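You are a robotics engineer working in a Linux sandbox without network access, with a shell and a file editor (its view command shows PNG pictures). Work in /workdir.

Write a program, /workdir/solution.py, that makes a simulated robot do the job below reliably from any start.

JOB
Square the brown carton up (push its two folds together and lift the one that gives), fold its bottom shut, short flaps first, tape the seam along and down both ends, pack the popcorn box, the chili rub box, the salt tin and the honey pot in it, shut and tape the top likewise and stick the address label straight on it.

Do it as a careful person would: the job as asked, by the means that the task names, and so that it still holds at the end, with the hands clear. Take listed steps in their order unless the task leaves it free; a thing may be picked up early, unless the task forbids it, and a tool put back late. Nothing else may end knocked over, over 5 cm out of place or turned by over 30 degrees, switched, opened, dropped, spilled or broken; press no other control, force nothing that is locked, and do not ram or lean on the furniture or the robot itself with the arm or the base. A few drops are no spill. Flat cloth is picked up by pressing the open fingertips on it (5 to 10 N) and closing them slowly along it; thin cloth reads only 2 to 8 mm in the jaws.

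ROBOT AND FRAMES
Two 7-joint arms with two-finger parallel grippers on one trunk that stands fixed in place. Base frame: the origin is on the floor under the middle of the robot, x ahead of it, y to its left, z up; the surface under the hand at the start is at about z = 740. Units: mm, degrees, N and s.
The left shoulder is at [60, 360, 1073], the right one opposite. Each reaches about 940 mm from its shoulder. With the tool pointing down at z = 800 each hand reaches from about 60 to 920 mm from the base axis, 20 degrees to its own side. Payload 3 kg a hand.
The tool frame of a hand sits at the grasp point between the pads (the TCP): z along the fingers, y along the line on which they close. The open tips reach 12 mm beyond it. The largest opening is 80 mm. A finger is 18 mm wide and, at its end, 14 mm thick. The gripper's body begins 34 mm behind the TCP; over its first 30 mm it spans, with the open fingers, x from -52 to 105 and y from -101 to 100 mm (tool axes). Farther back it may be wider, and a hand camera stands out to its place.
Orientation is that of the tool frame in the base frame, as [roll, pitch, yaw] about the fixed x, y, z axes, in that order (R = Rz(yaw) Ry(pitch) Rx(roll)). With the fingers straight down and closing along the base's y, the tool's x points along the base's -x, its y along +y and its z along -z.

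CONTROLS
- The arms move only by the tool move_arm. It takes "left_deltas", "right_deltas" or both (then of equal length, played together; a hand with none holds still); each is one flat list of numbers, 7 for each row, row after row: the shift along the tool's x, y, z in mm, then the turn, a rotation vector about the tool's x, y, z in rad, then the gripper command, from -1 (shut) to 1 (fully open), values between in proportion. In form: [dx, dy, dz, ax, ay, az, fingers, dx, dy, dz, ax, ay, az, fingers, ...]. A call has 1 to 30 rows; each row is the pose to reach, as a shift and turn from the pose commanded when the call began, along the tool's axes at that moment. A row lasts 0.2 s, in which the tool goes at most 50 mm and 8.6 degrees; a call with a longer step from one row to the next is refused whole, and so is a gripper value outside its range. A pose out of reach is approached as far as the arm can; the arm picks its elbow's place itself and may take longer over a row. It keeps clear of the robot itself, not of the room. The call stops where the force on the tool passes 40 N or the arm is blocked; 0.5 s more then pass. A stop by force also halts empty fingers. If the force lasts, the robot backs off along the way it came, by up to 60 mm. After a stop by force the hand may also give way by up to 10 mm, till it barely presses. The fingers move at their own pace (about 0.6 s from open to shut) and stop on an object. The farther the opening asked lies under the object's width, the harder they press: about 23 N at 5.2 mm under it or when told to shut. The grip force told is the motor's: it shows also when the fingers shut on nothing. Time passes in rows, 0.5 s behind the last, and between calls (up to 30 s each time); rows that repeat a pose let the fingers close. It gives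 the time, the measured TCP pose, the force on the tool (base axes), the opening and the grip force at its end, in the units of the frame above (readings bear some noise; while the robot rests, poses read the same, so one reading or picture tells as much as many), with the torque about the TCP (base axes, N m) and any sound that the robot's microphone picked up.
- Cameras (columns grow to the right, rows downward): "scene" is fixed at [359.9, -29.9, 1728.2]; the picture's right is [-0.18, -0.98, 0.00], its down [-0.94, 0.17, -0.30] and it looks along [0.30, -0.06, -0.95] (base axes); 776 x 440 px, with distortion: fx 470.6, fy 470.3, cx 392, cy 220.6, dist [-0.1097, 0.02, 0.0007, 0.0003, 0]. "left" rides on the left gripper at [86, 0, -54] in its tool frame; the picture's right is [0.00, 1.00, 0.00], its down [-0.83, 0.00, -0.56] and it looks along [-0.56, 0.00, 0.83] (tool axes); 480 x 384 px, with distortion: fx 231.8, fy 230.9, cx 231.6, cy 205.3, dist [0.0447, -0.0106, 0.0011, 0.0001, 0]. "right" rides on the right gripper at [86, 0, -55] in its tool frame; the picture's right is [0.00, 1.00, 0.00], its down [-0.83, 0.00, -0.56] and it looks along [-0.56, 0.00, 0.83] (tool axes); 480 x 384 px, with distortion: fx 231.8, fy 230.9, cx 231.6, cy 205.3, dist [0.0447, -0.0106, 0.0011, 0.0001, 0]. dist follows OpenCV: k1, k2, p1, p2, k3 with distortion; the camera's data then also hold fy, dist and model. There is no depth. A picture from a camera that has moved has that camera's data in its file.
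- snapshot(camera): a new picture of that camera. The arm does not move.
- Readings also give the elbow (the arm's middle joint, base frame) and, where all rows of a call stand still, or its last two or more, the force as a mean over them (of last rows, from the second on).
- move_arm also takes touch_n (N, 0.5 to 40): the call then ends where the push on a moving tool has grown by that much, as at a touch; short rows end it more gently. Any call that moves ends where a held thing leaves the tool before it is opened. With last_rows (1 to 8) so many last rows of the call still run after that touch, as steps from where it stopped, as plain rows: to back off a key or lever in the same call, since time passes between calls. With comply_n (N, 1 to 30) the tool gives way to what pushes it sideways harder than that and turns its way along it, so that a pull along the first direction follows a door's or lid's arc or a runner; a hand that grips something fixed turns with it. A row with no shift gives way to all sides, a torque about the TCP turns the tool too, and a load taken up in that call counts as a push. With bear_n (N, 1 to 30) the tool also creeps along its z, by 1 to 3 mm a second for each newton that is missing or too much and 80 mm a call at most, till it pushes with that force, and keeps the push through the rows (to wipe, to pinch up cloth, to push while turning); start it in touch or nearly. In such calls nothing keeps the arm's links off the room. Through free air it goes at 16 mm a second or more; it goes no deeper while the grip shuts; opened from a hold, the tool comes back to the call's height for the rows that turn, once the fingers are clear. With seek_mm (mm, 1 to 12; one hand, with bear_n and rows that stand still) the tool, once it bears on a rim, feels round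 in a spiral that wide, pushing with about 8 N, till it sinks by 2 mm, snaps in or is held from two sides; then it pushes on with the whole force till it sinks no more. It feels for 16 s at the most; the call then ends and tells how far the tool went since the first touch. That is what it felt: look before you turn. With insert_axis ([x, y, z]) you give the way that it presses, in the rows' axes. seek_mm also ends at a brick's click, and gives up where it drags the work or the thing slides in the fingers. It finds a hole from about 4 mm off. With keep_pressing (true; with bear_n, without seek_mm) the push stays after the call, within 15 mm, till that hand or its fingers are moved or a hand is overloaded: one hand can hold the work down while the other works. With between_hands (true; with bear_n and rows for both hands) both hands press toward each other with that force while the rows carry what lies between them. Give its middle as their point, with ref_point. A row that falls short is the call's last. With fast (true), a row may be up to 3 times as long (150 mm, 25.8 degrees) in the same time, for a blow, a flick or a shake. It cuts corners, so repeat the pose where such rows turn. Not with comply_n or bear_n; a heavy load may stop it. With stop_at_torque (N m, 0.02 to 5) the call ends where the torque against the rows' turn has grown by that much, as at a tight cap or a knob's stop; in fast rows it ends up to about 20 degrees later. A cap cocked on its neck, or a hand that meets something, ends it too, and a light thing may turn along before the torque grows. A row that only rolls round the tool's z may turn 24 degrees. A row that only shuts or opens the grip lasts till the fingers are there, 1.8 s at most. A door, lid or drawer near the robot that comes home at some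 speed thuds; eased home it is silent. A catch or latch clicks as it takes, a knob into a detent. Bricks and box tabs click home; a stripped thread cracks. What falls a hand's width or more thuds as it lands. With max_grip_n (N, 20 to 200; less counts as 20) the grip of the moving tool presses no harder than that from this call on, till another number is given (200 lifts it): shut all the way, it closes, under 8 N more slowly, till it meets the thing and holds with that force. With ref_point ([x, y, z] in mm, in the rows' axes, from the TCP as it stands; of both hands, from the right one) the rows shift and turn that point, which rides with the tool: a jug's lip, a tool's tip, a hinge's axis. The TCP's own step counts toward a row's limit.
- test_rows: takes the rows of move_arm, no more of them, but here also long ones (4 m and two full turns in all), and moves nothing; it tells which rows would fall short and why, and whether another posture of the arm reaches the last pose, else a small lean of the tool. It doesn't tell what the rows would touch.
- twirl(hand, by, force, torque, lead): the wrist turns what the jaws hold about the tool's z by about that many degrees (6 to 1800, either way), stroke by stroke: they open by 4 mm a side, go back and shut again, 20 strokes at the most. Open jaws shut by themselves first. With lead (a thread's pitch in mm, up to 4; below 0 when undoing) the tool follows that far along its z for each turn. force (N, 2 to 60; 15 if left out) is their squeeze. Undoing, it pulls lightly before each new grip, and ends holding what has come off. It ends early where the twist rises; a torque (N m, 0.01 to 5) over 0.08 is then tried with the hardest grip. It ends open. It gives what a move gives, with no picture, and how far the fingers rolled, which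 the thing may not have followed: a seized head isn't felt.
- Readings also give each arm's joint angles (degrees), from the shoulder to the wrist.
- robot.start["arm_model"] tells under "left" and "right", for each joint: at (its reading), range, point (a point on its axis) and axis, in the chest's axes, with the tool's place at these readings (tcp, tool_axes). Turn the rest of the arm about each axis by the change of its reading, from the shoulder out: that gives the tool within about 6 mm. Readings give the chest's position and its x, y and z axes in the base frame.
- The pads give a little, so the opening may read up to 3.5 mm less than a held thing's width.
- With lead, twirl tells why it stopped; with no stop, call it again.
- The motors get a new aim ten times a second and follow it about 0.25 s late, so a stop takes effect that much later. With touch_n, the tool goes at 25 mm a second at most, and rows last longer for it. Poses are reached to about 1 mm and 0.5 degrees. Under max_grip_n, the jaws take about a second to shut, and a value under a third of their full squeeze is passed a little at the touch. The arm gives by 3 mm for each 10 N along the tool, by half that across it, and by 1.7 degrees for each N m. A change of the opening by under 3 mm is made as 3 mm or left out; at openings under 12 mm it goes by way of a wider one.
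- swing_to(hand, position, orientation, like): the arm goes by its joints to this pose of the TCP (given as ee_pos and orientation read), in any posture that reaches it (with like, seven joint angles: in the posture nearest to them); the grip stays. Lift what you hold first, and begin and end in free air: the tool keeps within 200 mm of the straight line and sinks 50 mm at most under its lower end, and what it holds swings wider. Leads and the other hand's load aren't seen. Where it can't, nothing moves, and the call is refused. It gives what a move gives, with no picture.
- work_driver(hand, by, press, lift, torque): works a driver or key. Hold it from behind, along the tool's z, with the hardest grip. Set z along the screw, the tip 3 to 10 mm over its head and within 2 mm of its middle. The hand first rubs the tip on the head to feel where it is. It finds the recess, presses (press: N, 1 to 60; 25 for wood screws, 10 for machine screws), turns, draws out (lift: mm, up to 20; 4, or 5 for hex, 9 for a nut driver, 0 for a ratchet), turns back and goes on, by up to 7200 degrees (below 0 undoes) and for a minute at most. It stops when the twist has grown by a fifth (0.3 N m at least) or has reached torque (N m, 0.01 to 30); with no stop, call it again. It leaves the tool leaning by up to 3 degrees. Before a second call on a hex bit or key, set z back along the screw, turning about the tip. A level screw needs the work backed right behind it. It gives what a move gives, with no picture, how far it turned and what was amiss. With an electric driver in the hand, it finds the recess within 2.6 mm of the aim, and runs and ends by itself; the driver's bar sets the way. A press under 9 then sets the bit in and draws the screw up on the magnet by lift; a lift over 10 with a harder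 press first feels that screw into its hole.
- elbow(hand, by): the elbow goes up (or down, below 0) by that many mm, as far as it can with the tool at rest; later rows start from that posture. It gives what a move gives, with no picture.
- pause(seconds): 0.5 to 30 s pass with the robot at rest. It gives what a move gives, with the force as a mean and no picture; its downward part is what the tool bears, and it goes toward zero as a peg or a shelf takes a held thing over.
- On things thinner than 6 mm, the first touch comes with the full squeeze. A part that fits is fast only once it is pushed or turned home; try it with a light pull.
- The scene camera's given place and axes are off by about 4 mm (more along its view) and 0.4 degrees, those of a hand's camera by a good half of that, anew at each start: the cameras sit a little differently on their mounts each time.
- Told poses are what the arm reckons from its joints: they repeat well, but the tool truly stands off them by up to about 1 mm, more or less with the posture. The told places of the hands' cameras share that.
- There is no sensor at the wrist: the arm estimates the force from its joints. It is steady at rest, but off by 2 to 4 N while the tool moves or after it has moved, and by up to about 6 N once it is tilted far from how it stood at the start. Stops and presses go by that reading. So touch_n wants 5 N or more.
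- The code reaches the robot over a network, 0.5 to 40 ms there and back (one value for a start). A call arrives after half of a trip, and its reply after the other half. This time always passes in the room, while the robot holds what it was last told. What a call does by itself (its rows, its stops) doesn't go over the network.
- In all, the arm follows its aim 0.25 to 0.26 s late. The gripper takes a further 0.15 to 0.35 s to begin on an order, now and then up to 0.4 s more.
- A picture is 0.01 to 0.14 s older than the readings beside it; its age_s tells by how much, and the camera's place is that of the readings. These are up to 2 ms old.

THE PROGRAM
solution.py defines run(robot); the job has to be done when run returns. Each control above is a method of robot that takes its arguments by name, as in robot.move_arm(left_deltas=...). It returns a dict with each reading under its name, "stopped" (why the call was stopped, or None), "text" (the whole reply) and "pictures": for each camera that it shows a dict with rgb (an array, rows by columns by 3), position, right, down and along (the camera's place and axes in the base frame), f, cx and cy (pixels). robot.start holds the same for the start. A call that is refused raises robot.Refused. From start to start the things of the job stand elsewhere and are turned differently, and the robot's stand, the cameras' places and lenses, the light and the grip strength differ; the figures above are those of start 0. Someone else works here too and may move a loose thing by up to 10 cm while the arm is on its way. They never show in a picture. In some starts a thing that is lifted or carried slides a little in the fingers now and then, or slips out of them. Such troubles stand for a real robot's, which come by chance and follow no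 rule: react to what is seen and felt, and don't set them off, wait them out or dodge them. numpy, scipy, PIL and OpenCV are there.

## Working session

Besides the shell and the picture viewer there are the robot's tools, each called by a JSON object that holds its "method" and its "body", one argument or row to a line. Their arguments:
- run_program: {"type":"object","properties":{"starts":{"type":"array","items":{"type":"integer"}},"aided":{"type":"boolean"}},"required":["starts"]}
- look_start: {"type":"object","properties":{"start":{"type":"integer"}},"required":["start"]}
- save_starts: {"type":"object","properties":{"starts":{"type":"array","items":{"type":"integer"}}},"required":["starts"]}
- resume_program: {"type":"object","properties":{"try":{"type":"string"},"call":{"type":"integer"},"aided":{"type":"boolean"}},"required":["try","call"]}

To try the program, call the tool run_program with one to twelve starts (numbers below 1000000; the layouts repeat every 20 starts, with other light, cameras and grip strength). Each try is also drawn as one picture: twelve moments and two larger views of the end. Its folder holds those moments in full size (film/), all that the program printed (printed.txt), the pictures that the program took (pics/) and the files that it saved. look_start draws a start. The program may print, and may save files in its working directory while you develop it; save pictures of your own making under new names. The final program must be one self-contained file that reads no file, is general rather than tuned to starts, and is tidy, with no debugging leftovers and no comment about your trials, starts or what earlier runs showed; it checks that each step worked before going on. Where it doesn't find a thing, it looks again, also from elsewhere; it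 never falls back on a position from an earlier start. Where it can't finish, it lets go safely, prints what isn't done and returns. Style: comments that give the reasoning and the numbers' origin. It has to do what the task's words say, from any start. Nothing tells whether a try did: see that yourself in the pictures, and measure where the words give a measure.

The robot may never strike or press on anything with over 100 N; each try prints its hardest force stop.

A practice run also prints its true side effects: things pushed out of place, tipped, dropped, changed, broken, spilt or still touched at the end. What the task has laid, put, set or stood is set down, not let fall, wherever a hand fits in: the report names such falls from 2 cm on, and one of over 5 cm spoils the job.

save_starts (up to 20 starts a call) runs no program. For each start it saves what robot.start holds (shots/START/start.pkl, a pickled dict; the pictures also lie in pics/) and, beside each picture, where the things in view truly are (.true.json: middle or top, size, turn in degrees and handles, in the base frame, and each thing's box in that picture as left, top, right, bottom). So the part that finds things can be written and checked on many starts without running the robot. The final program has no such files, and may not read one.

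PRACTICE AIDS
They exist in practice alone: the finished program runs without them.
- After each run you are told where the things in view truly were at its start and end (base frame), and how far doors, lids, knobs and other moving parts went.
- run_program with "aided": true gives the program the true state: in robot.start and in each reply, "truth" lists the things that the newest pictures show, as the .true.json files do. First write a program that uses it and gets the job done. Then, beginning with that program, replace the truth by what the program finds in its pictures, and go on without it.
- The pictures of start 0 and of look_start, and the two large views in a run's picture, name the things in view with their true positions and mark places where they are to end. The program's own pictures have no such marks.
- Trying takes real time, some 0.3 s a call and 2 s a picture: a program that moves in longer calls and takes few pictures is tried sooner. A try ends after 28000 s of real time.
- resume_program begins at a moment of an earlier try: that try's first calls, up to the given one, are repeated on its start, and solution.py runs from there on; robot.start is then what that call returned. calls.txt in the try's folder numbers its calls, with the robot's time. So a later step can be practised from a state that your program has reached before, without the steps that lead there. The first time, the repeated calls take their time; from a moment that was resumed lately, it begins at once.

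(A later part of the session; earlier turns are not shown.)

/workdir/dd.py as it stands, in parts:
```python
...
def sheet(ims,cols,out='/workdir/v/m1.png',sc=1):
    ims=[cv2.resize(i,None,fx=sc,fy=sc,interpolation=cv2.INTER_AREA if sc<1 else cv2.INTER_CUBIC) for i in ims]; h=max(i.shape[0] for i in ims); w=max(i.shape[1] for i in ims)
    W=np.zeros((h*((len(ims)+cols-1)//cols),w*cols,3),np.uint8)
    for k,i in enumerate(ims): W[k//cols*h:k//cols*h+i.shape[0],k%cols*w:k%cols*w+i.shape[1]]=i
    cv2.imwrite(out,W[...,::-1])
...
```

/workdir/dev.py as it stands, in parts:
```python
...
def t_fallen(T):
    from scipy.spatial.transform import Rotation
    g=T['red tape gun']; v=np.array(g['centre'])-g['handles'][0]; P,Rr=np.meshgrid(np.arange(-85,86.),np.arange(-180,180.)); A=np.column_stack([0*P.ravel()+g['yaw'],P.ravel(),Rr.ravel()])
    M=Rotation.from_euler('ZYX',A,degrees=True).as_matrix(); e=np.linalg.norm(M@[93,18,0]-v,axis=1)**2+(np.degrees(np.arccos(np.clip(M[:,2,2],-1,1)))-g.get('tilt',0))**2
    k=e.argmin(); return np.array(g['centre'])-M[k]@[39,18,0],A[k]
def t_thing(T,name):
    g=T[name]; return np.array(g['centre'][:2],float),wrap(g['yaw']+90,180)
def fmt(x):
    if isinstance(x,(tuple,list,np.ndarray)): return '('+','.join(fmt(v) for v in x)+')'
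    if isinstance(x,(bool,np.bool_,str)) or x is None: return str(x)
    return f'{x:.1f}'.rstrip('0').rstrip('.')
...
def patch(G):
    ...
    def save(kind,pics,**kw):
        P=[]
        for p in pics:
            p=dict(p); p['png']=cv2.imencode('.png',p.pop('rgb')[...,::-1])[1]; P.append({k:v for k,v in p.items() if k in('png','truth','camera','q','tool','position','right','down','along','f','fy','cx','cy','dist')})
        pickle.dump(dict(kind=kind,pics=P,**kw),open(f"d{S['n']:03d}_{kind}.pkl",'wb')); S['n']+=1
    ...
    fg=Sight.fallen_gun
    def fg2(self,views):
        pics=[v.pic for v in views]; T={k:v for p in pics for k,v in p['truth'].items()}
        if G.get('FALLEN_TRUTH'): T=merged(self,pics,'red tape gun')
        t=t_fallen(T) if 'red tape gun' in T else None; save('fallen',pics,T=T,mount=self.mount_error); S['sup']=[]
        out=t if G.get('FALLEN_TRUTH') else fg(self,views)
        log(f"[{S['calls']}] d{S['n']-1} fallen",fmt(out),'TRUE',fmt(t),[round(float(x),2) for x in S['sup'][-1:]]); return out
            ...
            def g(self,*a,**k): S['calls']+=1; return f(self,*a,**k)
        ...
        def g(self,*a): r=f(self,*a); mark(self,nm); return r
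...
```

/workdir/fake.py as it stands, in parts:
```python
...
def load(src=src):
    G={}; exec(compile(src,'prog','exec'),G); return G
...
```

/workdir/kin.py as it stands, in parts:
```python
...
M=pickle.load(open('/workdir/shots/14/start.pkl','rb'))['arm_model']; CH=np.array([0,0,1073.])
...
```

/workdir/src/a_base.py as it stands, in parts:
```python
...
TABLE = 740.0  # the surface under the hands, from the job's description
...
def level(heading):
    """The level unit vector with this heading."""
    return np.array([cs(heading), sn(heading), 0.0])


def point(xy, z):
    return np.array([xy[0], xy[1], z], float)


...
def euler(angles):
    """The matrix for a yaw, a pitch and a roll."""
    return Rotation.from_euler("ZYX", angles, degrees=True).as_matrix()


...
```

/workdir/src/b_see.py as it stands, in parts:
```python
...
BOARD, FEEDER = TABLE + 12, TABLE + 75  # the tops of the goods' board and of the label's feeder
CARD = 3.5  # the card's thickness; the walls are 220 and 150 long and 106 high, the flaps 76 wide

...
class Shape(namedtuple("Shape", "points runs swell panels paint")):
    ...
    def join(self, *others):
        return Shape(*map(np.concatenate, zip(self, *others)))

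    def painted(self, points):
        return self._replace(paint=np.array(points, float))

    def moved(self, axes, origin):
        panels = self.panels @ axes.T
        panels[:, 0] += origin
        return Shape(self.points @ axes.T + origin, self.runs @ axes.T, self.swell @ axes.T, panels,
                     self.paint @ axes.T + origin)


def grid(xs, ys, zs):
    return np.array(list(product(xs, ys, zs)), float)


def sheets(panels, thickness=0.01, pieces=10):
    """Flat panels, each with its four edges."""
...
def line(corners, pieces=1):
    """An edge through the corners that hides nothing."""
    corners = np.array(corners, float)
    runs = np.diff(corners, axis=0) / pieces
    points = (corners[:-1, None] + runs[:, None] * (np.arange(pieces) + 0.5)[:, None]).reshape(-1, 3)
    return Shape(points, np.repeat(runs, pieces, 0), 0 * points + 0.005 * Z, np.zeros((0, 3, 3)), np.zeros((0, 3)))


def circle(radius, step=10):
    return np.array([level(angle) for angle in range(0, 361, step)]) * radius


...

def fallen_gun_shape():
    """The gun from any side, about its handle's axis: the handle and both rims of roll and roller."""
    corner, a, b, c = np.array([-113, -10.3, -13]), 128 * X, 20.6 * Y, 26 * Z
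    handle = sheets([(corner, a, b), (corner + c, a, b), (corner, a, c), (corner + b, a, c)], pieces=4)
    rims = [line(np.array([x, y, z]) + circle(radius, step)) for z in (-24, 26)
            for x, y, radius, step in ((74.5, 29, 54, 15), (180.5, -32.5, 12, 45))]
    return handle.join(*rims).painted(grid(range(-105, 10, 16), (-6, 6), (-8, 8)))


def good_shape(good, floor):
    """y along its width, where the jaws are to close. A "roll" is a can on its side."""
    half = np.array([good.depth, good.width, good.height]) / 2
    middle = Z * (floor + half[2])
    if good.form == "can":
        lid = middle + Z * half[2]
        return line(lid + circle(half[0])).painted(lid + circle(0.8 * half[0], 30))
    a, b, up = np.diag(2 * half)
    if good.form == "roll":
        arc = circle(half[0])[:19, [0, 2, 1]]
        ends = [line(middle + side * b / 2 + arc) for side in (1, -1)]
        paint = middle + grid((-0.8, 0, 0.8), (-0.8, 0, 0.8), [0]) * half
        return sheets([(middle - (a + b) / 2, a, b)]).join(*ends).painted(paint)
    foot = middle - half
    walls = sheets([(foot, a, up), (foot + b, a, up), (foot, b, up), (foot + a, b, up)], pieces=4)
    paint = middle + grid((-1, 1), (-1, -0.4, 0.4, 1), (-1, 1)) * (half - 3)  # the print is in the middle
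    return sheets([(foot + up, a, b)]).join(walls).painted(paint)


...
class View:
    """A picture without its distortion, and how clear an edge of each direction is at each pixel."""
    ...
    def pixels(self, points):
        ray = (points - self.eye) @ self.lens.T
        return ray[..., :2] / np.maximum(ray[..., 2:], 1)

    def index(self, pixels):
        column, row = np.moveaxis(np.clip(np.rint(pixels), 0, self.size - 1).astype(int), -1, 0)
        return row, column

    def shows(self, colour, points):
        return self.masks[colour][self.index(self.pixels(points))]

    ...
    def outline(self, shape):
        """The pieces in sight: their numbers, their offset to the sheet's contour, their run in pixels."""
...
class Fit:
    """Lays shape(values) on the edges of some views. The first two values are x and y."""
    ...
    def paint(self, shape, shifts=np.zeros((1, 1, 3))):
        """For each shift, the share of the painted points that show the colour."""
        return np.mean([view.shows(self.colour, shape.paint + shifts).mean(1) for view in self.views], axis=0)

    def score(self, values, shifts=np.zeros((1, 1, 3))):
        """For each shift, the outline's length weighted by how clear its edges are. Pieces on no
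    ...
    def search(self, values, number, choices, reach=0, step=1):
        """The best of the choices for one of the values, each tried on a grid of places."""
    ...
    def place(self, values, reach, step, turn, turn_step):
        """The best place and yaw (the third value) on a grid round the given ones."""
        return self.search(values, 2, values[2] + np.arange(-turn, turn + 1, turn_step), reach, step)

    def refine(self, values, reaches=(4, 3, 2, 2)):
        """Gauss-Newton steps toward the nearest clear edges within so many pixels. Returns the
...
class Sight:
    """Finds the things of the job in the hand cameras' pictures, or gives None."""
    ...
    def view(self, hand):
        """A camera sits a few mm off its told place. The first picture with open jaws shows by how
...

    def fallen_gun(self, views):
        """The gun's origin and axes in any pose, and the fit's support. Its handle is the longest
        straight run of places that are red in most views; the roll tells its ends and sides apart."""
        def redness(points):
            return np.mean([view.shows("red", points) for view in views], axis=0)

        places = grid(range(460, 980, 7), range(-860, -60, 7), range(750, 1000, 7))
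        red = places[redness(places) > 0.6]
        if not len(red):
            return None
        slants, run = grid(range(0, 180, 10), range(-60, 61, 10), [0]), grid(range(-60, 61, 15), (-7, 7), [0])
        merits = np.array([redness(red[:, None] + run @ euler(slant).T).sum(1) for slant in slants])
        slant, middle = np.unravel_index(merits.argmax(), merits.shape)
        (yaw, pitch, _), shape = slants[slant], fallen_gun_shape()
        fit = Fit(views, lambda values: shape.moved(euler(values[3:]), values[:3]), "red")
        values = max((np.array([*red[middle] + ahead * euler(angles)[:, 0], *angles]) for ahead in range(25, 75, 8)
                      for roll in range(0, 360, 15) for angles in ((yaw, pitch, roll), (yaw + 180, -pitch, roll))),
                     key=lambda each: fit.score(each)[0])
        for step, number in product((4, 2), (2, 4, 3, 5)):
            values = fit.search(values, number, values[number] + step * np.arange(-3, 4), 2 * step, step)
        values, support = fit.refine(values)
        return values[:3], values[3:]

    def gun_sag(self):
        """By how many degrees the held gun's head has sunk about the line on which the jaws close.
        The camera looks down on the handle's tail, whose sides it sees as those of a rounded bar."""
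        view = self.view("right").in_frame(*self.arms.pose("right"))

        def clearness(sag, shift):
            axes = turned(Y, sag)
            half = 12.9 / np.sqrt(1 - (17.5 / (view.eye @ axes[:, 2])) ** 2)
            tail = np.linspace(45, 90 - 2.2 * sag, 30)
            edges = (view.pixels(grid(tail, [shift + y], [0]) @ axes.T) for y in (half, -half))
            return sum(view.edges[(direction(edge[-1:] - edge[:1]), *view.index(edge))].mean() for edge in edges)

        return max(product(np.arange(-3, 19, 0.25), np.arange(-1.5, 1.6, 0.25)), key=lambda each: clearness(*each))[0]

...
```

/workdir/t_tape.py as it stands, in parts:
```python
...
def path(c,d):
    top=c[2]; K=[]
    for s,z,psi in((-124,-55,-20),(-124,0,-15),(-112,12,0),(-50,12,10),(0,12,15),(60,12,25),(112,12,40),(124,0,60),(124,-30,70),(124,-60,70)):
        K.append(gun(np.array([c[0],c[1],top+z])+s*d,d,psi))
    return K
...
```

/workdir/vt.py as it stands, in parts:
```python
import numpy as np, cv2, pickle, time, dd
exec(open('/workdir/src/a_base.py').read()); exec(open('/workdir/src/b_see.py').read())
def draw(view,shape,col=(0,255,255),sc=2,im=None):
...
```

View /tmp/m.png

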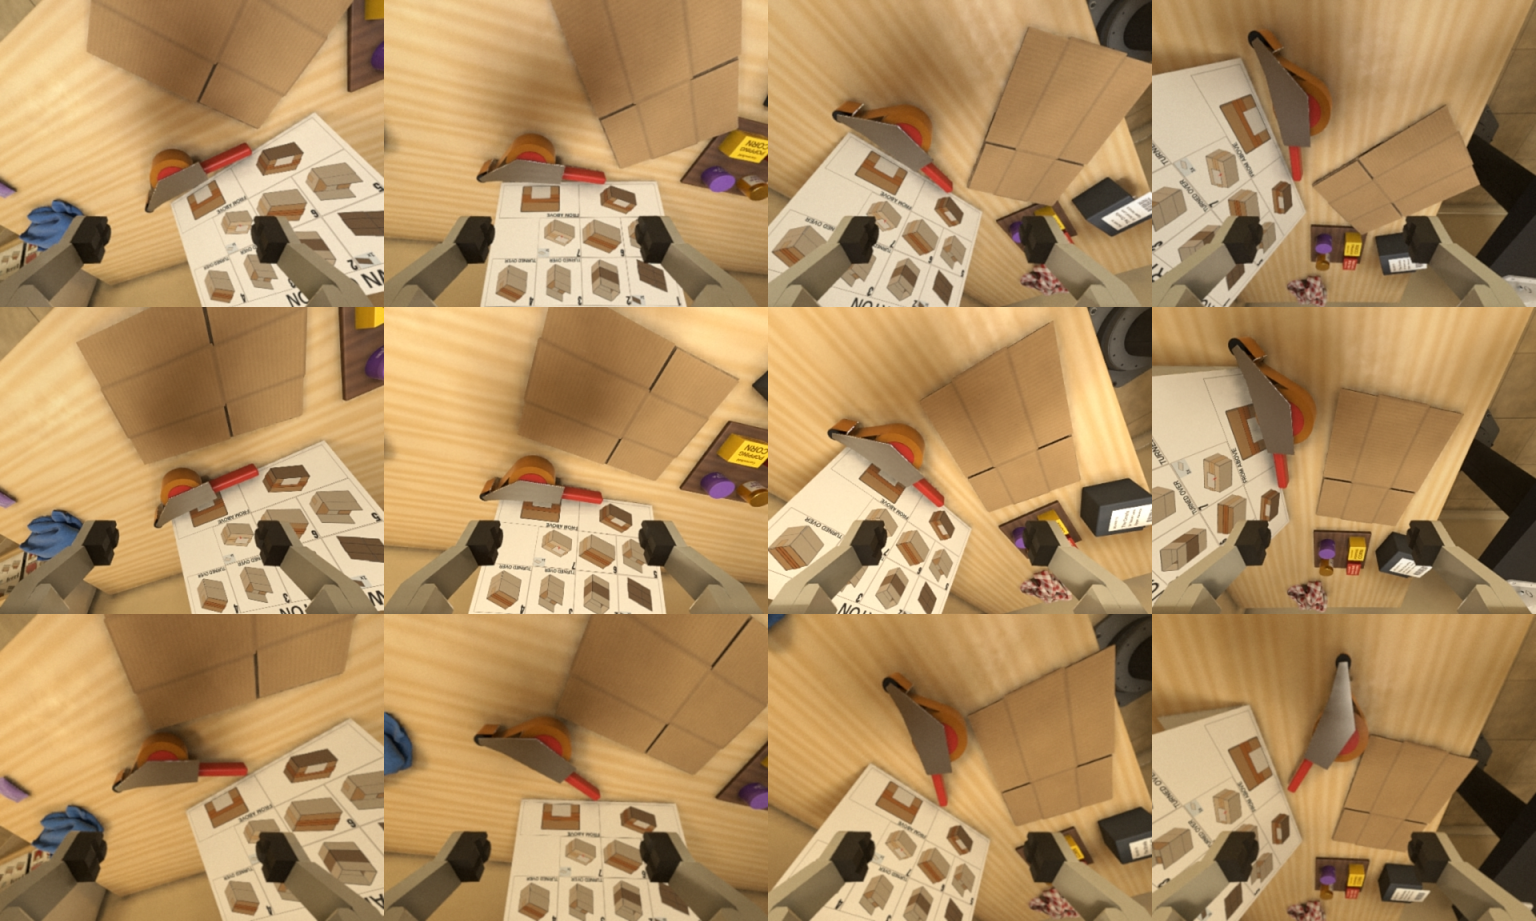

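```bash
cd /workdir; export OMP_NUM_THREADS=1; nproc; python - <<'E'
p='src/b_see.py'; s=open(p).read()
old=s[s.index("def fallen_gun_shape():"):s.index("def good_shape(")]
new='''def fallen_gun_shape():
    """The gun from any side, about its handle's axis: the handle, the hub, and both rims of roll and
    roller. Panels through the roll's middle hide what lies behind it."""
    corner, a, b, c = np.array([-113, -10.3, -13]), 128 * X, 20.6 * Y, 26 * Z
    handle = sheets([(corner, a, b), (corner + c, a, b), (corner, a, c), (corner + b, a, c)], pieces=4)
    roll, roller = np.array([74.5, 29, 0]), np.array([180.5, -32.5, 0])
    rims = [line(middle + z * Z + circle(radius, step)) for z in (-23, 25)
            for middle, radius, step in ((roll, 54, 15), (roller, 12, 45))]
    inside = sheets([(roll - 53 * level(k) - 23 * Z, 106 * level(k), 48 * Z) for k in (0, 45, 90, 135)], pieces=0)
    return handle.join(*rims, line(roll + 25 * Z + circle(37, 20)), inside)


'''
s=s.replace(old,new)
old=s[s.index("    def fallen_gun(self, views):"):s.index("    def gun_sag(self):")]
new='''    def fallen_gun(self, views):
        """The gun's origin and its yaw, pitch and roll, however it lies. Its handle is the longest
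        straight run of places that are red in most views; the roll tells its ends and sides apart."""
        def redness(points):
            return np.mean([view.shows("red", points) for view in views], axis=0)

        places = grid(range(460, 980, 6), range(-860, -60, 6), range(750, 1000, 6))
        red = places[redness(places) > 0.6]
        if not len(red):
            return None
        slants, run = grid(range(0, 180, 6), range(-60, 61, 6), [0]), grid(range(-56, 57, 14), (-6, 6), (-6, 6))
        merits = np.array([redness(red[:, None] + run @ euler(slant).T).mean(1) for slant in slants])
        slant, middle = np.unravel_index(merits.argmax(), merits.shape)
        (yaw, pitch, _), shape = slants[slant], fallen_gun_shape()
        fit, fits = Fit(views, lambda values: shape.moved(euler(values[3:]), values[:3])), []
        for roll, (yaw, pitch) in product(range(0, 360, 45), ((yaw, pitch), (yaw + 180, -pitch))):
            values = np.array([*red[middle] + 52 * euler((yaw, pitch, 0))[:, 0], yaw, pitch, roll])
            for number in (2, 4, 3, 5):
                values = fit.search(values, number, values[number] + 3 * np.arange(-2, 3), 9, 3)
            fits.append(fit.refine(values))
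        self.dbg=fits,merits.max(),len(red)
        values, support = max(fits, key=lambda each: each[1])
        return values[:3], values[3:]

'''
s=s.replace(old,new); open(p,'w').write(s)
E
cat > t_fall.py <<'E'
import sys,glob,time,numpy as np,cv2,dd,fake,dev
from multiprocessing import Pool
G=fake.load(); globals().update({k:v for k,v in G.items() if k[0]!='_'})
def draw(view,p,shape):
    cam=np.array([[p['f'],0,p['cx']],[0,p['fy'],p['cy']],[0,0,1]]); im=cv2.undistort(p['rgb'],cam,np.array(p['dist'],float))
    seen,sw,runs=view.outline(shape); px=view.pixels(shape.points[seen])
    for a,r in zip(px,runs): cv2.line(im,tuple(np.int32(np.clip(a-r/2,-999,999)*8)),tuple(np.int32(np.clip(a+r/2,-999,999)*8)),(0,255,0),1,cv2.LINE_AA,3)
    return im
def one(f):
    d=dd.load(f); pics=d['pics']; views=[View(p) for p in pics]
    for v,p in zip(views,pics): v.eye=v.eye-p['tool']['right'][1]@d['mount'].get('right',np.zeros(3))
    t=time.time(); S=Sight(None,None); r=S.fallen_gun(views); T=dev.t_fallen(d['T']) if 'red tape gun' in d['T'] else None
    if not r: return f'{f[5:-11]} None {dev.fmt(T)}',[]
    o,a=r; e=''
    if T: R=euler(T[1]); ang=np.degrees(Rotation.from_matrix(R.T@euler(a)).as_rotvec()); e=f"{'BAD' if abs(ang).max()>12 or abs((o-T[0])@R).max()>8 else ''} err {((o-T[0])@R).round()} {ang.round()} true {T[0].round()} {T[1]}"
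    else: e=f'{o.round()} {a.round()}'
    fits,m,n=S.dbg; best=max(s for v,s in fits); other=max([s for v,s in fits if Rotation.from_matrix(euler(v[3:]).T@euler(a)).magnitude()>0.6]+[0])
    return f'{f[5:-11]} {e} s{best:.2f}/{other:.2f} m{m:.2f} n{n} {time.time()-t:.0f}s',[draw(v,p,fallen_gun_shape().moved(euler(a),o)) for v,p in zip(views,pics)]
if __name__=='__main__':
    F=[f for f in sorted(glob.glob('runs/*/d*_fallen.pkl')) if (any(a in f for a in sys.argv[1:]) if sys.argv[1:] else not(f[5:16] in('082_start41','082_start71','082_start73') and int(f[-14:-11])>13))]
    with Pool(4) as P: R=P.map(one,F,1)
    for t,_ in R: print(t)
    dd.sheet([i for _,ims in R for i in ims][:16],4,'/tmp/m.png',0.8)
E
time python t_fall.py
```

```text
1
078_start48/d003  err [ 4. -2.  1.] [-0. -0.  0.] true [ 586. -602.  792.] [-180.  -21.  -90.] s0.71/0.59 m1.00 n1070 11s
078_start64/d003  err [ 1. -1.  1.] [ 0. -0. -0.] true [ 619. -544.  792.] [173. -21. -90.] s0.77/0.60 m1.00 n976 11s
079_start48/d003  err [2. 2. 3.] [-0.  1. -1.] true [ 593. -601.  792.] [-179.  -21.  -90.] s0.77/0.61 m1.00 n1116 9s
079_start48/d004  err [1. 3. 3.] [ 0.  1. -1.] true [ 593. -601.  792.] [-179.  -21.  -90.] s0.82/0.63 m1.00 n1157 9s
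080_start41/d001 [ 782. -312.  814.] [237. -36. 312.] s0.56/0.55 m0.69 n393 5s
081_start71/d001 [ 964. -203.  831.] [ 40.  21. 311.] s0.50/0.50 m0.75 n496 5s
082_start41/d010 BAD err [-12.   7. -12.] [129.  33. -20.] true [ 855. -359.  765.] [ -93.   -4. -179.] s0.67/0.67 m0.99 n1249 10s
082_start41/d011 BAD err [-12.   4. -10.] [126.  23. -20.] true [ 855. -359.  765.] [ -93.   -4. -179.] s0.70/0.69 m0.99 n1338 11s
082_start48/d007 BAD err [-75.  22.  11.] [ 22.  24. 158.] true [ 509. -483.  784.] [-12. -26. -90.] s0.66/0.61 m0.99 n667 7s
082_start48/d008  err [ 1.  1. -1.] [ 4.  2. -6.] true [ 509. -483.  784.] [-12. -26. -90.] s0.67/0.57 m1.00 n803 8s
082_start48/d018 BAD err [-12.   5. -11.] [122.  13.  -9.] true [ 674. -395.  775.] [ -28.    3. -177.] s0.71/0.67 m0.99 n1803 15s
082_start48/d019 BAD err [-6.  5. -2.] [87.  7. -5.] true [ 674. -395.  775.] [ -28.    3. -177.] s0.68/0.63 m0.97 n1476 12s
082_start48/d025  err [-1. -1.  0.] [ 1. -1. -1.] true [ 681. -584.  833.] [-33.  47.  90.] s0.59/0.56 m1.00 n2968 22s
082_start48/d026 BAD err [-2. 18.  1.] [175.  36.   3.] true [ 681. -584.  833.] [-33.  47.  90.] s0.77/0.61 m1.00 n3119 24s
082_start65/d014 BAD err [-75.   9.  12.] [ -23. -163.  -52.] true [ 566. -401.  792.] [-26. -21. -90.] s0.78/0.70 m1.00 n1177 10s
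082_start65/d015 BAD err [-120.   33.   14.] [ -49. -165.  -50.] true [ 566. -401.  792.] [-26. -21. -90.] s0.57/0.57 m0.99 n1497 11s
082_start71/d010 [ 845. -181.  768.] [ 57.  38. 181.] s0.62/0.58 m0.83 n491 6s
082_start71/d011 [ 892. -107.  775.] [250. -16. 311.] s0.66/0.64 m0.72 n451 5s
082_start71/d012 BAD err [-25.   6. -17.] [131.  22. -15.] true [ 880. -150.  764.] [-102.   -3.  177.] s0.67/0.63 m0.92 n742 8s
082_start71/d013 BAD err [-27.   3.  -9.] [133.  24. -17.] true [ 880. -150.  764.] [-102.   -3.  177.] s0.65/0.64 m0.97 n935 9s
082_start73/d010 BAD err [-17.   8. -15.] [127.  41. -27.] true [ 891. -345.  764.] [-94.  -3. 177.] s0.68/0.67 m0.99 n1378 11s
082_start73/d011 BAD err [-103.  -18.   33.] [  34. -143.   58.] true [ 891. -345.  764.] [-94.  -3. 177.] s0.65/0.64 m0.99 n1447 11s
082_start77/d018 BAD err [-10.   3. -13.] [129.  11.  -8.] true [ 811. -425.  764.] [-121.   -3.  177.] s0.61/0.61 m0.92 n718 7s
082_start77/d019 BAD err [-113.   -7.   10.] [ -12.  -74. -155.] true [ 811. -425.  764.] [-121.   -3.  177.] s0.63/0.61 m0.91 n725 7s
082_start77/d023 BAD err [-15.   5. -13.] [92. 14. -8.] true [ 692. -583.  764.] [-35.  -3. 177.] s0.67/0.62 m0.94 n1042 9s
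082_start77/d024 BAD err [-12.   5. -17.] [122.  16. -11.] true [ 692. -583.  764.] [-35.  -3. 177.] s0.70/0.64 m0.94 n1211 10s
082_start77/d030 BAD err [-2.  9.  2.] [-4.  0.  7.] true [ 687. -589.  850.] [-34.  25. -90.] s0.68/0.61 m1.00 n2842 21s
082_start77/d031  err [-5. -1.  2.] [ 5.  3. -4.] true [ 687. -589.  850.] [-34.  25. -90.] s0.76/0.64 m1.00 n3039 20s
082_start82/d010 BAD err [-85.  40.  34.] [ -42. -158.  -45.] true [ 800. -324.  792.] [-93. -21. -90.] s0.69/0.62 m1.00 n1293 11s
082_start82/d011 BAD err [-74.  46.  29.] [ -47. -159.  -42.] true [ 800. -324.  792.] [-93. -21. -90.] s0.72/0.71 m1.00 n1524 11s
real	1m28.617s
user	2m52.034s
sys	0m1.525s
```

```bash
cd /workdir; export OMP_NUM_THREADS=1; python t_fall.py start65/d015 start82/d011 start41/d011 start77/d024 >/dev/null
```

```text
(no output)
```

View /tmp/m.png

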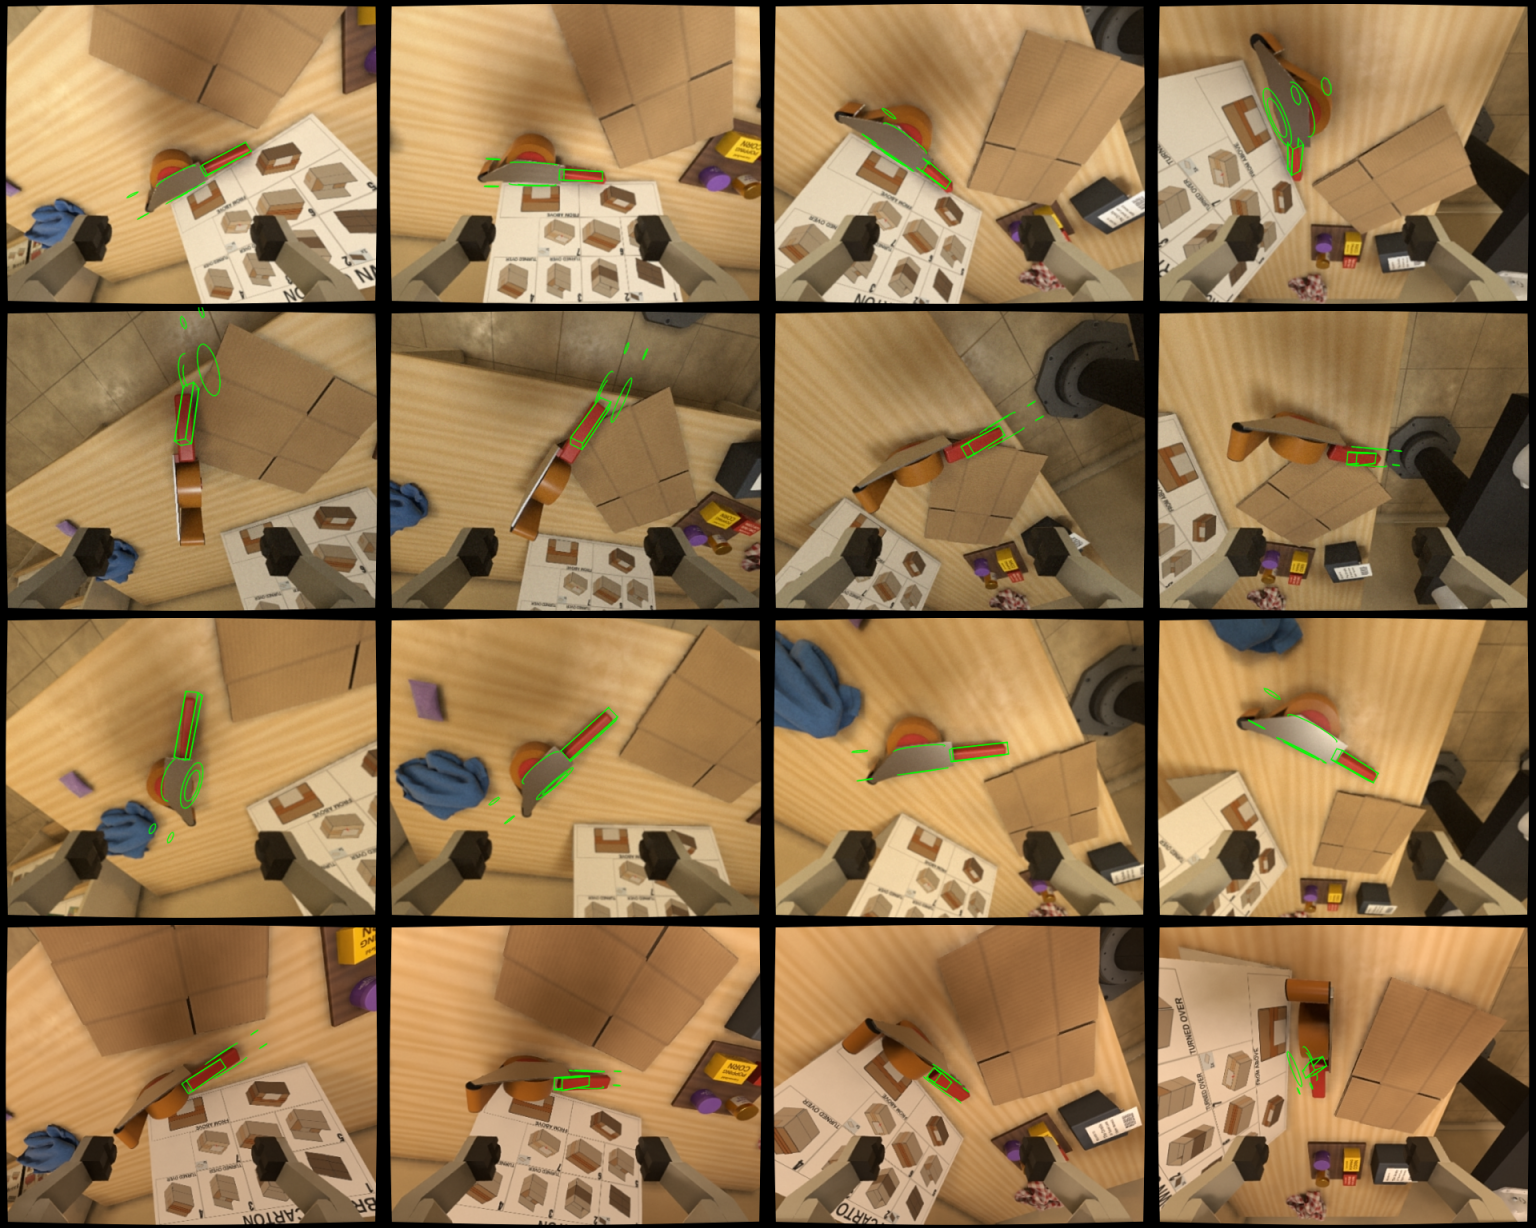

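```bash
cd /workdir; export OMP_NUM_THREADS=1; cat > /tmp/z.py <<'E'
import sys; sys.path.insert(0,'/workdir')
from t_fall import *
for s in(41,71):
    T=dd.load(glob.glob(f'runs/077_start{s}/d016_gun.pkl')[0])['T']; print(T['red tape gun'],dev.t_fallen(T))
ims=[]
for f,k,z in (('runs/082_start77/d024_fallen.pkl',2,-28),('runs/082_start77/d024_fallen.pkl',3,-28),('runs/082_start41/d011_fallen.pkl',3,-28),('runs/082_start77/d019_fallen.pkl',3,-28)):
    d=dd.load(f); o,a=dev.t_fallen(d['T']); R=euler(a); p=d['pics'][k]
    v=View(p); v.eye=v.eye-p['tool']['right'][1]@d['mount']['right']; cam=np.array([[p['f'],0,p['cx']],[0,p['fy'],p['cy']],[0,0,1]]); im=cv2.undistort(p['rgb'],cam,np.array(p['dist'],float))
    xs,ys=np.meshgrid(np.arange(-40,220,1/3),np.arange(-80,100,1/3)); px=v.pixels(o+np.stack([xs,ys,0*xs+z],-1)@R.T).astype(np.float32)
    im=cv2.remap(im,px[...,0],px[...,1],cv2.INTER_CUBIC)
    for x in range(-40,220,20):
        for y in range(-80,100,20): cv2.circle(im,((x+40)*3,(y+80)*3),2 if x or y else 5,(0,255,0) if x%100 and y else (0,0,255),-1)
    ims.append(im)
dd.sheet(ims,2,'/tmp/m.png',1)
E
python /tmp/z.py
```

```text
{'name': 'red tape gun', 'centre': [745.0, -306.0, 794.0], 'size': [307.0, 125.0, 58.0], 'yaw': -156.0, 'tilt': 90, 'foot_top_z': [693.0, 894.0], 'handles': [[832.0, -269.0, 786.0]]} (array([ 782.15194449, -289.4588886 ,  780.17521595]), array([-156.,    6.,   90.]))
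{'name': 'red tape gun', 'centre': [858.0, -284.0, 818.0], 'size': [307.0, 125.0, 58.0], 'yaw': -143.0, 'tilt': 90, 'foot_top_z': [693.0, 943.0], 'handles': [[919.0, -239.0, 875.0]]} (array([ 879.69276706, -267.65332752,  851.27476756]), array([-143.,   26.,  -90.]))
```

View /tmp/m.png

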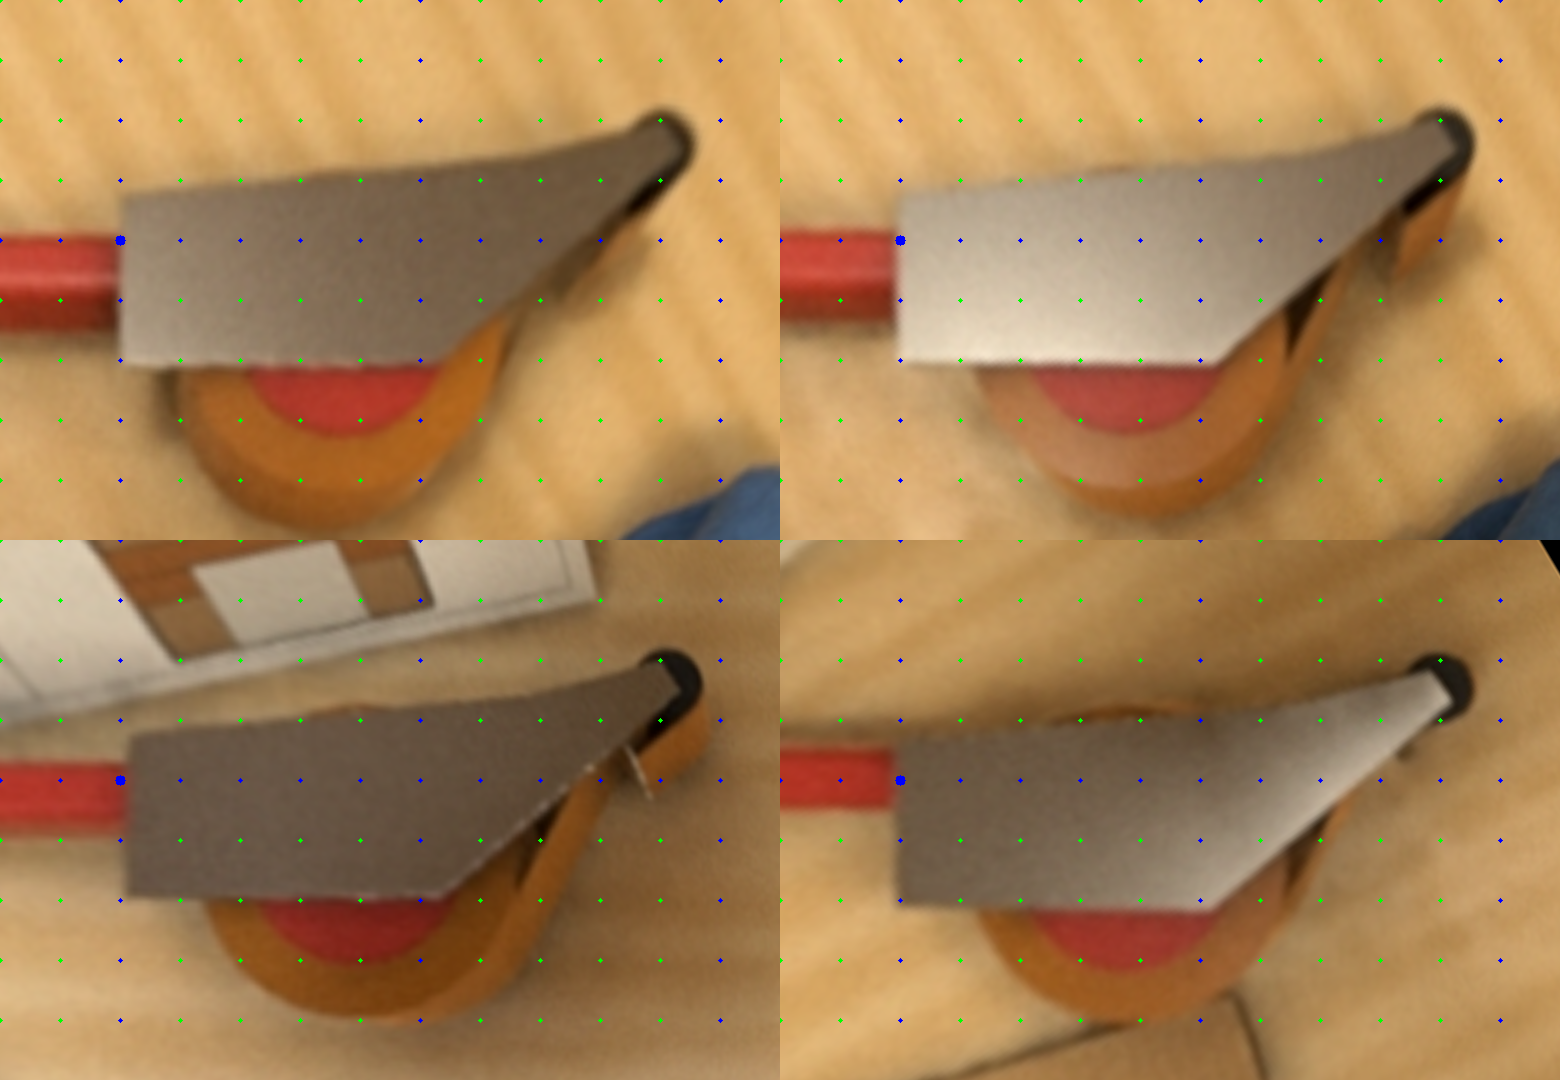

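```bash
cd /workdir; export OMP_NUM_THREADS=1; python - <<'E'
p='src/b_see.py'; s=open(p).read()
old=s[s.index("def fallen_gun_shape():"):s.index("def good_shape(")]
new='''def fallen_gun_shape():
    """The gun from any side, about its handle's axis: the handle, the frame's plate, the hub, and
    both rims of roll and roller. Panels within the plate and the roll hide what lies behind them."""
    corner, a, b, c = np.array([-113, -10.3, -13]), 128 * X, 20.6 * Y, 26 * Z
    handle = sheets([(corner, a, b), (corner + c, a, b), (corner, a, c), (corner + b, a, c)], pieces=4)
    plate = [point(xy, -28) for xy in ((0, -14), (140, -28), (180, -39), (185, -31), (106, 41), (0, 41), (0, -14))]
    roll, roller = np.array([74.5, 29, 0]), np.array([180.5, -32.5, 0])
    rims = [line(middle + z * Z + circle(radius, step)) for z in (-23, 25)
            for middle, radius, step in ((roll, 54, 15), (roller, 12, 45))]
    inside = sheets([(roll - 53 * level(k) - 23 * Z, 106 * level(k), 48 * Z) for k in (0, 45, 90, 135)]
                    + [(plate[5], 106 * X, -58 * Y), (plate[4], -60 * X, (72, -65, 0))], pieces=0)
    return handle.join(line(plate, 6), *rims, line(roll + 25 * Z + circle(37, 20)), inside).painted(
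        grid((-105, -75, -45, -15), (-4, 4), [0]))


'''
s=s.replace(old,new)
old=s[s.index("    def fallen_gun(self, views):"):s.index("    def gun_sag(self):")]
new='''    def fallen_gun(self, views, near, reach):
        """The gun's origin, and its yaw, pitch and roll. It lies in one of the ways in which it comes
        to rest, or nearly so if it leans on something."""
        shape, found = fallen_gun_shape(), []
        fit = Fit(views, lambda values: shape.moved(euler(values[2:5]), point(values, values[5])), "red")
        for rest in GUN_RESTS:
            values = fit.place(np.array([*near[:2], 0, *rest]), reach, 5, 180, 5)
            for number in (3, 5, 2):
                values = fit.search(values, number, values[number] + np.arange(-8, 9, 2), 6, 2)
            values, support = fit.refine(values)
            found.append((0.7 * support + 0.3 * fit.paint(fit.shape(values))[0], values))
        self.dbg=[(m,fit.score(v)[0]) for m,v in found]
        merit, values = max(found, key=lambda each: each[0])
        return (point(values, values[5]), values[2:5]) if merit > 0.5 else None

'''
s=s.replace(old,new)
s=s.replace('''CARD = 3.5''','''# The ways in which the gun comes to rest, as its pitch, its roll and the height of its origin: on its
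# side, upside down, and on the rim of its roll with its tail or its head down.
GUN_RESTS = ((0, 0, TABLE + 29), (-3, 177, TABLE + 24), (-21, -90, TABLE + 52), (25, -90, TABLE + 110))
CARD = 3.5''',1)
open(p,'w').write(s)
p='dev.py'; s=open(p).read()
s=s.replace("-g.get('tilt',0))**2\n","-g.get('tilt',0))**2\n    if 'foot_top_z' in g: e=e+0.1*(abs(M[:,2])@g['size']-np.ptp(g['foot_top_z']))**2\n")
s=s.replace("def fg2(self,views):","def fg2(self,views,*args):").replace("else fg(self,views)","else fg(self,views,*args)").replace("save('fallen',pics,T=T,","save('fallen',pics,T=T,args=args,")
open(p,'w').write(s)
p='t_fall.py'; s=open(p).read()
s=s.replace("r=S.fallen_gun(views);","r=S.fallen_gun(views,*d.get('args',(pics[1]['tool']['right'][0]-100*level(190),260)));")
a=s.index("    fits,m,n=S.dbg"); b=s.index("    return f'{f[5:-11]} {e}")
s=s[:a]+s[b:].replace("s{best:.2f}/{other:.2f} m{m:.2f} n{n}","{[round(float(m),2) for m,_ in S.dbg]} {[int(m) for _,m in S.dbg]}")
s=s.replace("None {dev.fmt(T)}'","None {dev.fmt(T)} {np.round(S.dbg,2)[:,0]}'").replace("Pool(4)","Pool(2)")
open(p,'w').write(s)
E
time python t_fall.py | sed 's/082_start//; s/\. / /g; s/  */ /g'
```

```text
078_start48/d003 err [ 4 -1 1.] [-1 0 -1.] true [ 586 -602 792.] [-180 -21 -90.] [0.53, 0.56, 0.83, 0.28] [3036, 2584, 3709, 1332] 10s
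078_start64/d003 BAD err [10 -3 2.] [-1 -0 -1.] true [ 619 -544 792.] [173 -21 -90.] [0.59, 0.61, 0.79, 0.33] [2794, 2461, 3607, 1048] 10s
079_start48/d003 err [3 3 3.] [-1 1 -1.] true [ 593 -601 792.] [-179 -21 -90.] [0.57, 0.6, 0.86, 0.4] [1265, 1082, 1382, 557] 8s
079_start48/d004 err [1 3 3.] [-1 1 -1.] true [ 593 -601 792.] [-179 -21 -90.] [0.58, 0.64, 0.87, 0.34] [1126, 983, 1169, 469] 8s
080_start41/d001 None None [0.4 0.44 0.45 0.41]
081_start71/d001 [ 870 -278 851.] [-144 29 -93.] [0.31, 0.37, 0.3, 0.61] [129, 155, 77, 558] 7s
41/d010 err [0 0 3.] [-3 -1 -1.] true [ 855 -359 765.] [ -93 -4 -179.] [0.62, 0.82, 0.61, 0.4] [825, 938, 800, 431] 9s
41/d011 err [ 1 -0 3.] [-2 -0 -1.] true [ 855 -359 765.] [ -93 -4 -179.] [0.61, 0.86, 0.62, 0.42] [1075, 1173, 885, 519] 8s
48/d007 err [ 0 2 -1.] [-1 -1 1.] true [ 509 -483 784.] [-12 -26 -90.] [0.5, 0.57, 0.79, 0.34] [1081, 932, 1316, 371] 7s
48/d008 err [ 1 2 -2.] [-1 -1 2.] true [ 509 -483 784.] [-12 -26 -90.] [0.49, 0.61, 0.85, 0.36] [1331, 1153, 1234, 440] 9s
48/d018 err [1 1 2.] [-1 -0 -0.] true [ 674 -395 775.] [ -28 3 -177.] [0.7, 0.92, 0.68, 0.38] [1391, 1292, 987, 529] 9s
48/d019 err [2 3 5.] [-1 1 -0.] true [ 674 -395 775.] [ -28 3 -177.] [0.6, 0.93, 0.65, 0.33] [1384, 1270, 1011, 387] 10s
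48/d025 err [-1 1 -1.] [-3 2 -3.] true [ 691 -591 850.] [-33 25 -90.] [0.43, 0.45, 0.53, 0.83] [792, 716, 835, 1330] 10s
48/d026 err [ 0 2 -2.] [-2 1 -1.] true [ 691 -591 850.] [-33 25 -90.] [0.46, 0.45, 0.57, 0.88] [669, 632, 843, 1264] 10s
65/d014 err [0 2 0.] [-1 -1 -0.] true [ 566 -401 792.] [-26 -21 -90.] [0.56, 0.61, 0.86, 0.4] [2252, 1799, 1443, 663] 8s
65/d015 err [ 2 -3 -1.] [-2 -1 1.] true [ 566 -401 792.] [-26 -21 -90.] [0.59, 0.65, 0.88, 0.44] [1516, 1175, 1279, 580] 9s
71/d010 None None [0.44 0.42 0.5 0.39]
71/d011 None None [0.32 0.4 0.31 0.28]
71/d012 None ((879.7,-149.7,764),(-102,-3,177)) [0.47 0.39 0.46 0.41]
71/d013 err [ 0 -2 -2.] [ 1 -0 -1.] true [ 880 -150 764.] [-102 -3 177.] [0.67, 0.82, 0.67, 0.39] [921, 987, 731, 408] 8s
73/d010 err [ 1 -1 -2.] [-3 -1 -0.] true [ 891 -345 765.] [ -94 -4 -179.] [0.64, 0.83, 0.67, 0.42] [943, 1000, 788, 475] 9s
73/d011 err [ 0 -0 -2.] [-3 -1 -0.] true [ 891 -345 765.] [ -94 -4 -179.] [0.63, 0.87, 0.67, 0.43] [999, 1139, 940, 532] 9s
77/d018 err [ 0 -0 -2.] [-3 -1 -0.] true [ 811 -425 765.] [-121 -4 -179.] [0.57, 0.85, 0.64, 0.38] [912, 1021, 787, 350] 9s
77/d019 err [ 0 0 -2.] [-3 -1 0.] true [ 811 -425 765.] [-121 -4 -179.] [0.58, 0.89, 0.66, 0.36] [1040, 1221, 925, 333] 9s
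77/d023 err [-0 0 -2.] [ 1 0 -0.] true [ 692 -583 764.] [-35 -3 177.] [0.59, 0.92, 0.71, 0.3] [1548, 1404, 935, 509] 10s
77/d024 err [ 0 0 -3.] [ 1 0 -0.] true [ 692 -583 764.] [-35 -3 177.] [0.6, 0.93, 0.62, 0.34] [1363, 1273, 900, 547] 9s
77/d030 err [-1 -1 1.] [-3 0 0.] true [ 687 -589 850.] [-34 25 -90.] [0.48, 0.46, 0.57, 0.87] [878, 729, 815, 1384] 10s
77/d031 err [-2 -2 0.] [-1 0 -0.] true [ 687 -589 850.] [-34 25 -90.] [0.46, 0.47, 0.55, 0.89] [793, 660, 797, 1269] 10s
82/d010 err [2 2 1.] [-0 -1 -0.] true [ 800 -324 792.] [-93 -21 -90.] [0.59, 0.64, 0.87, 0.4] [896, 831, 1083, 427] 8s
82/d011 err [0 4 2.] [-1 -0 -0.] true [ 800 -324 792.] [-93 -21 -90.] [0.66, 0.67, 0.85, 0.52] [1178, 1025, 1265, 694] 8s
real	3m10.030s
user	6m1.440s
sys	0m11.400s
```

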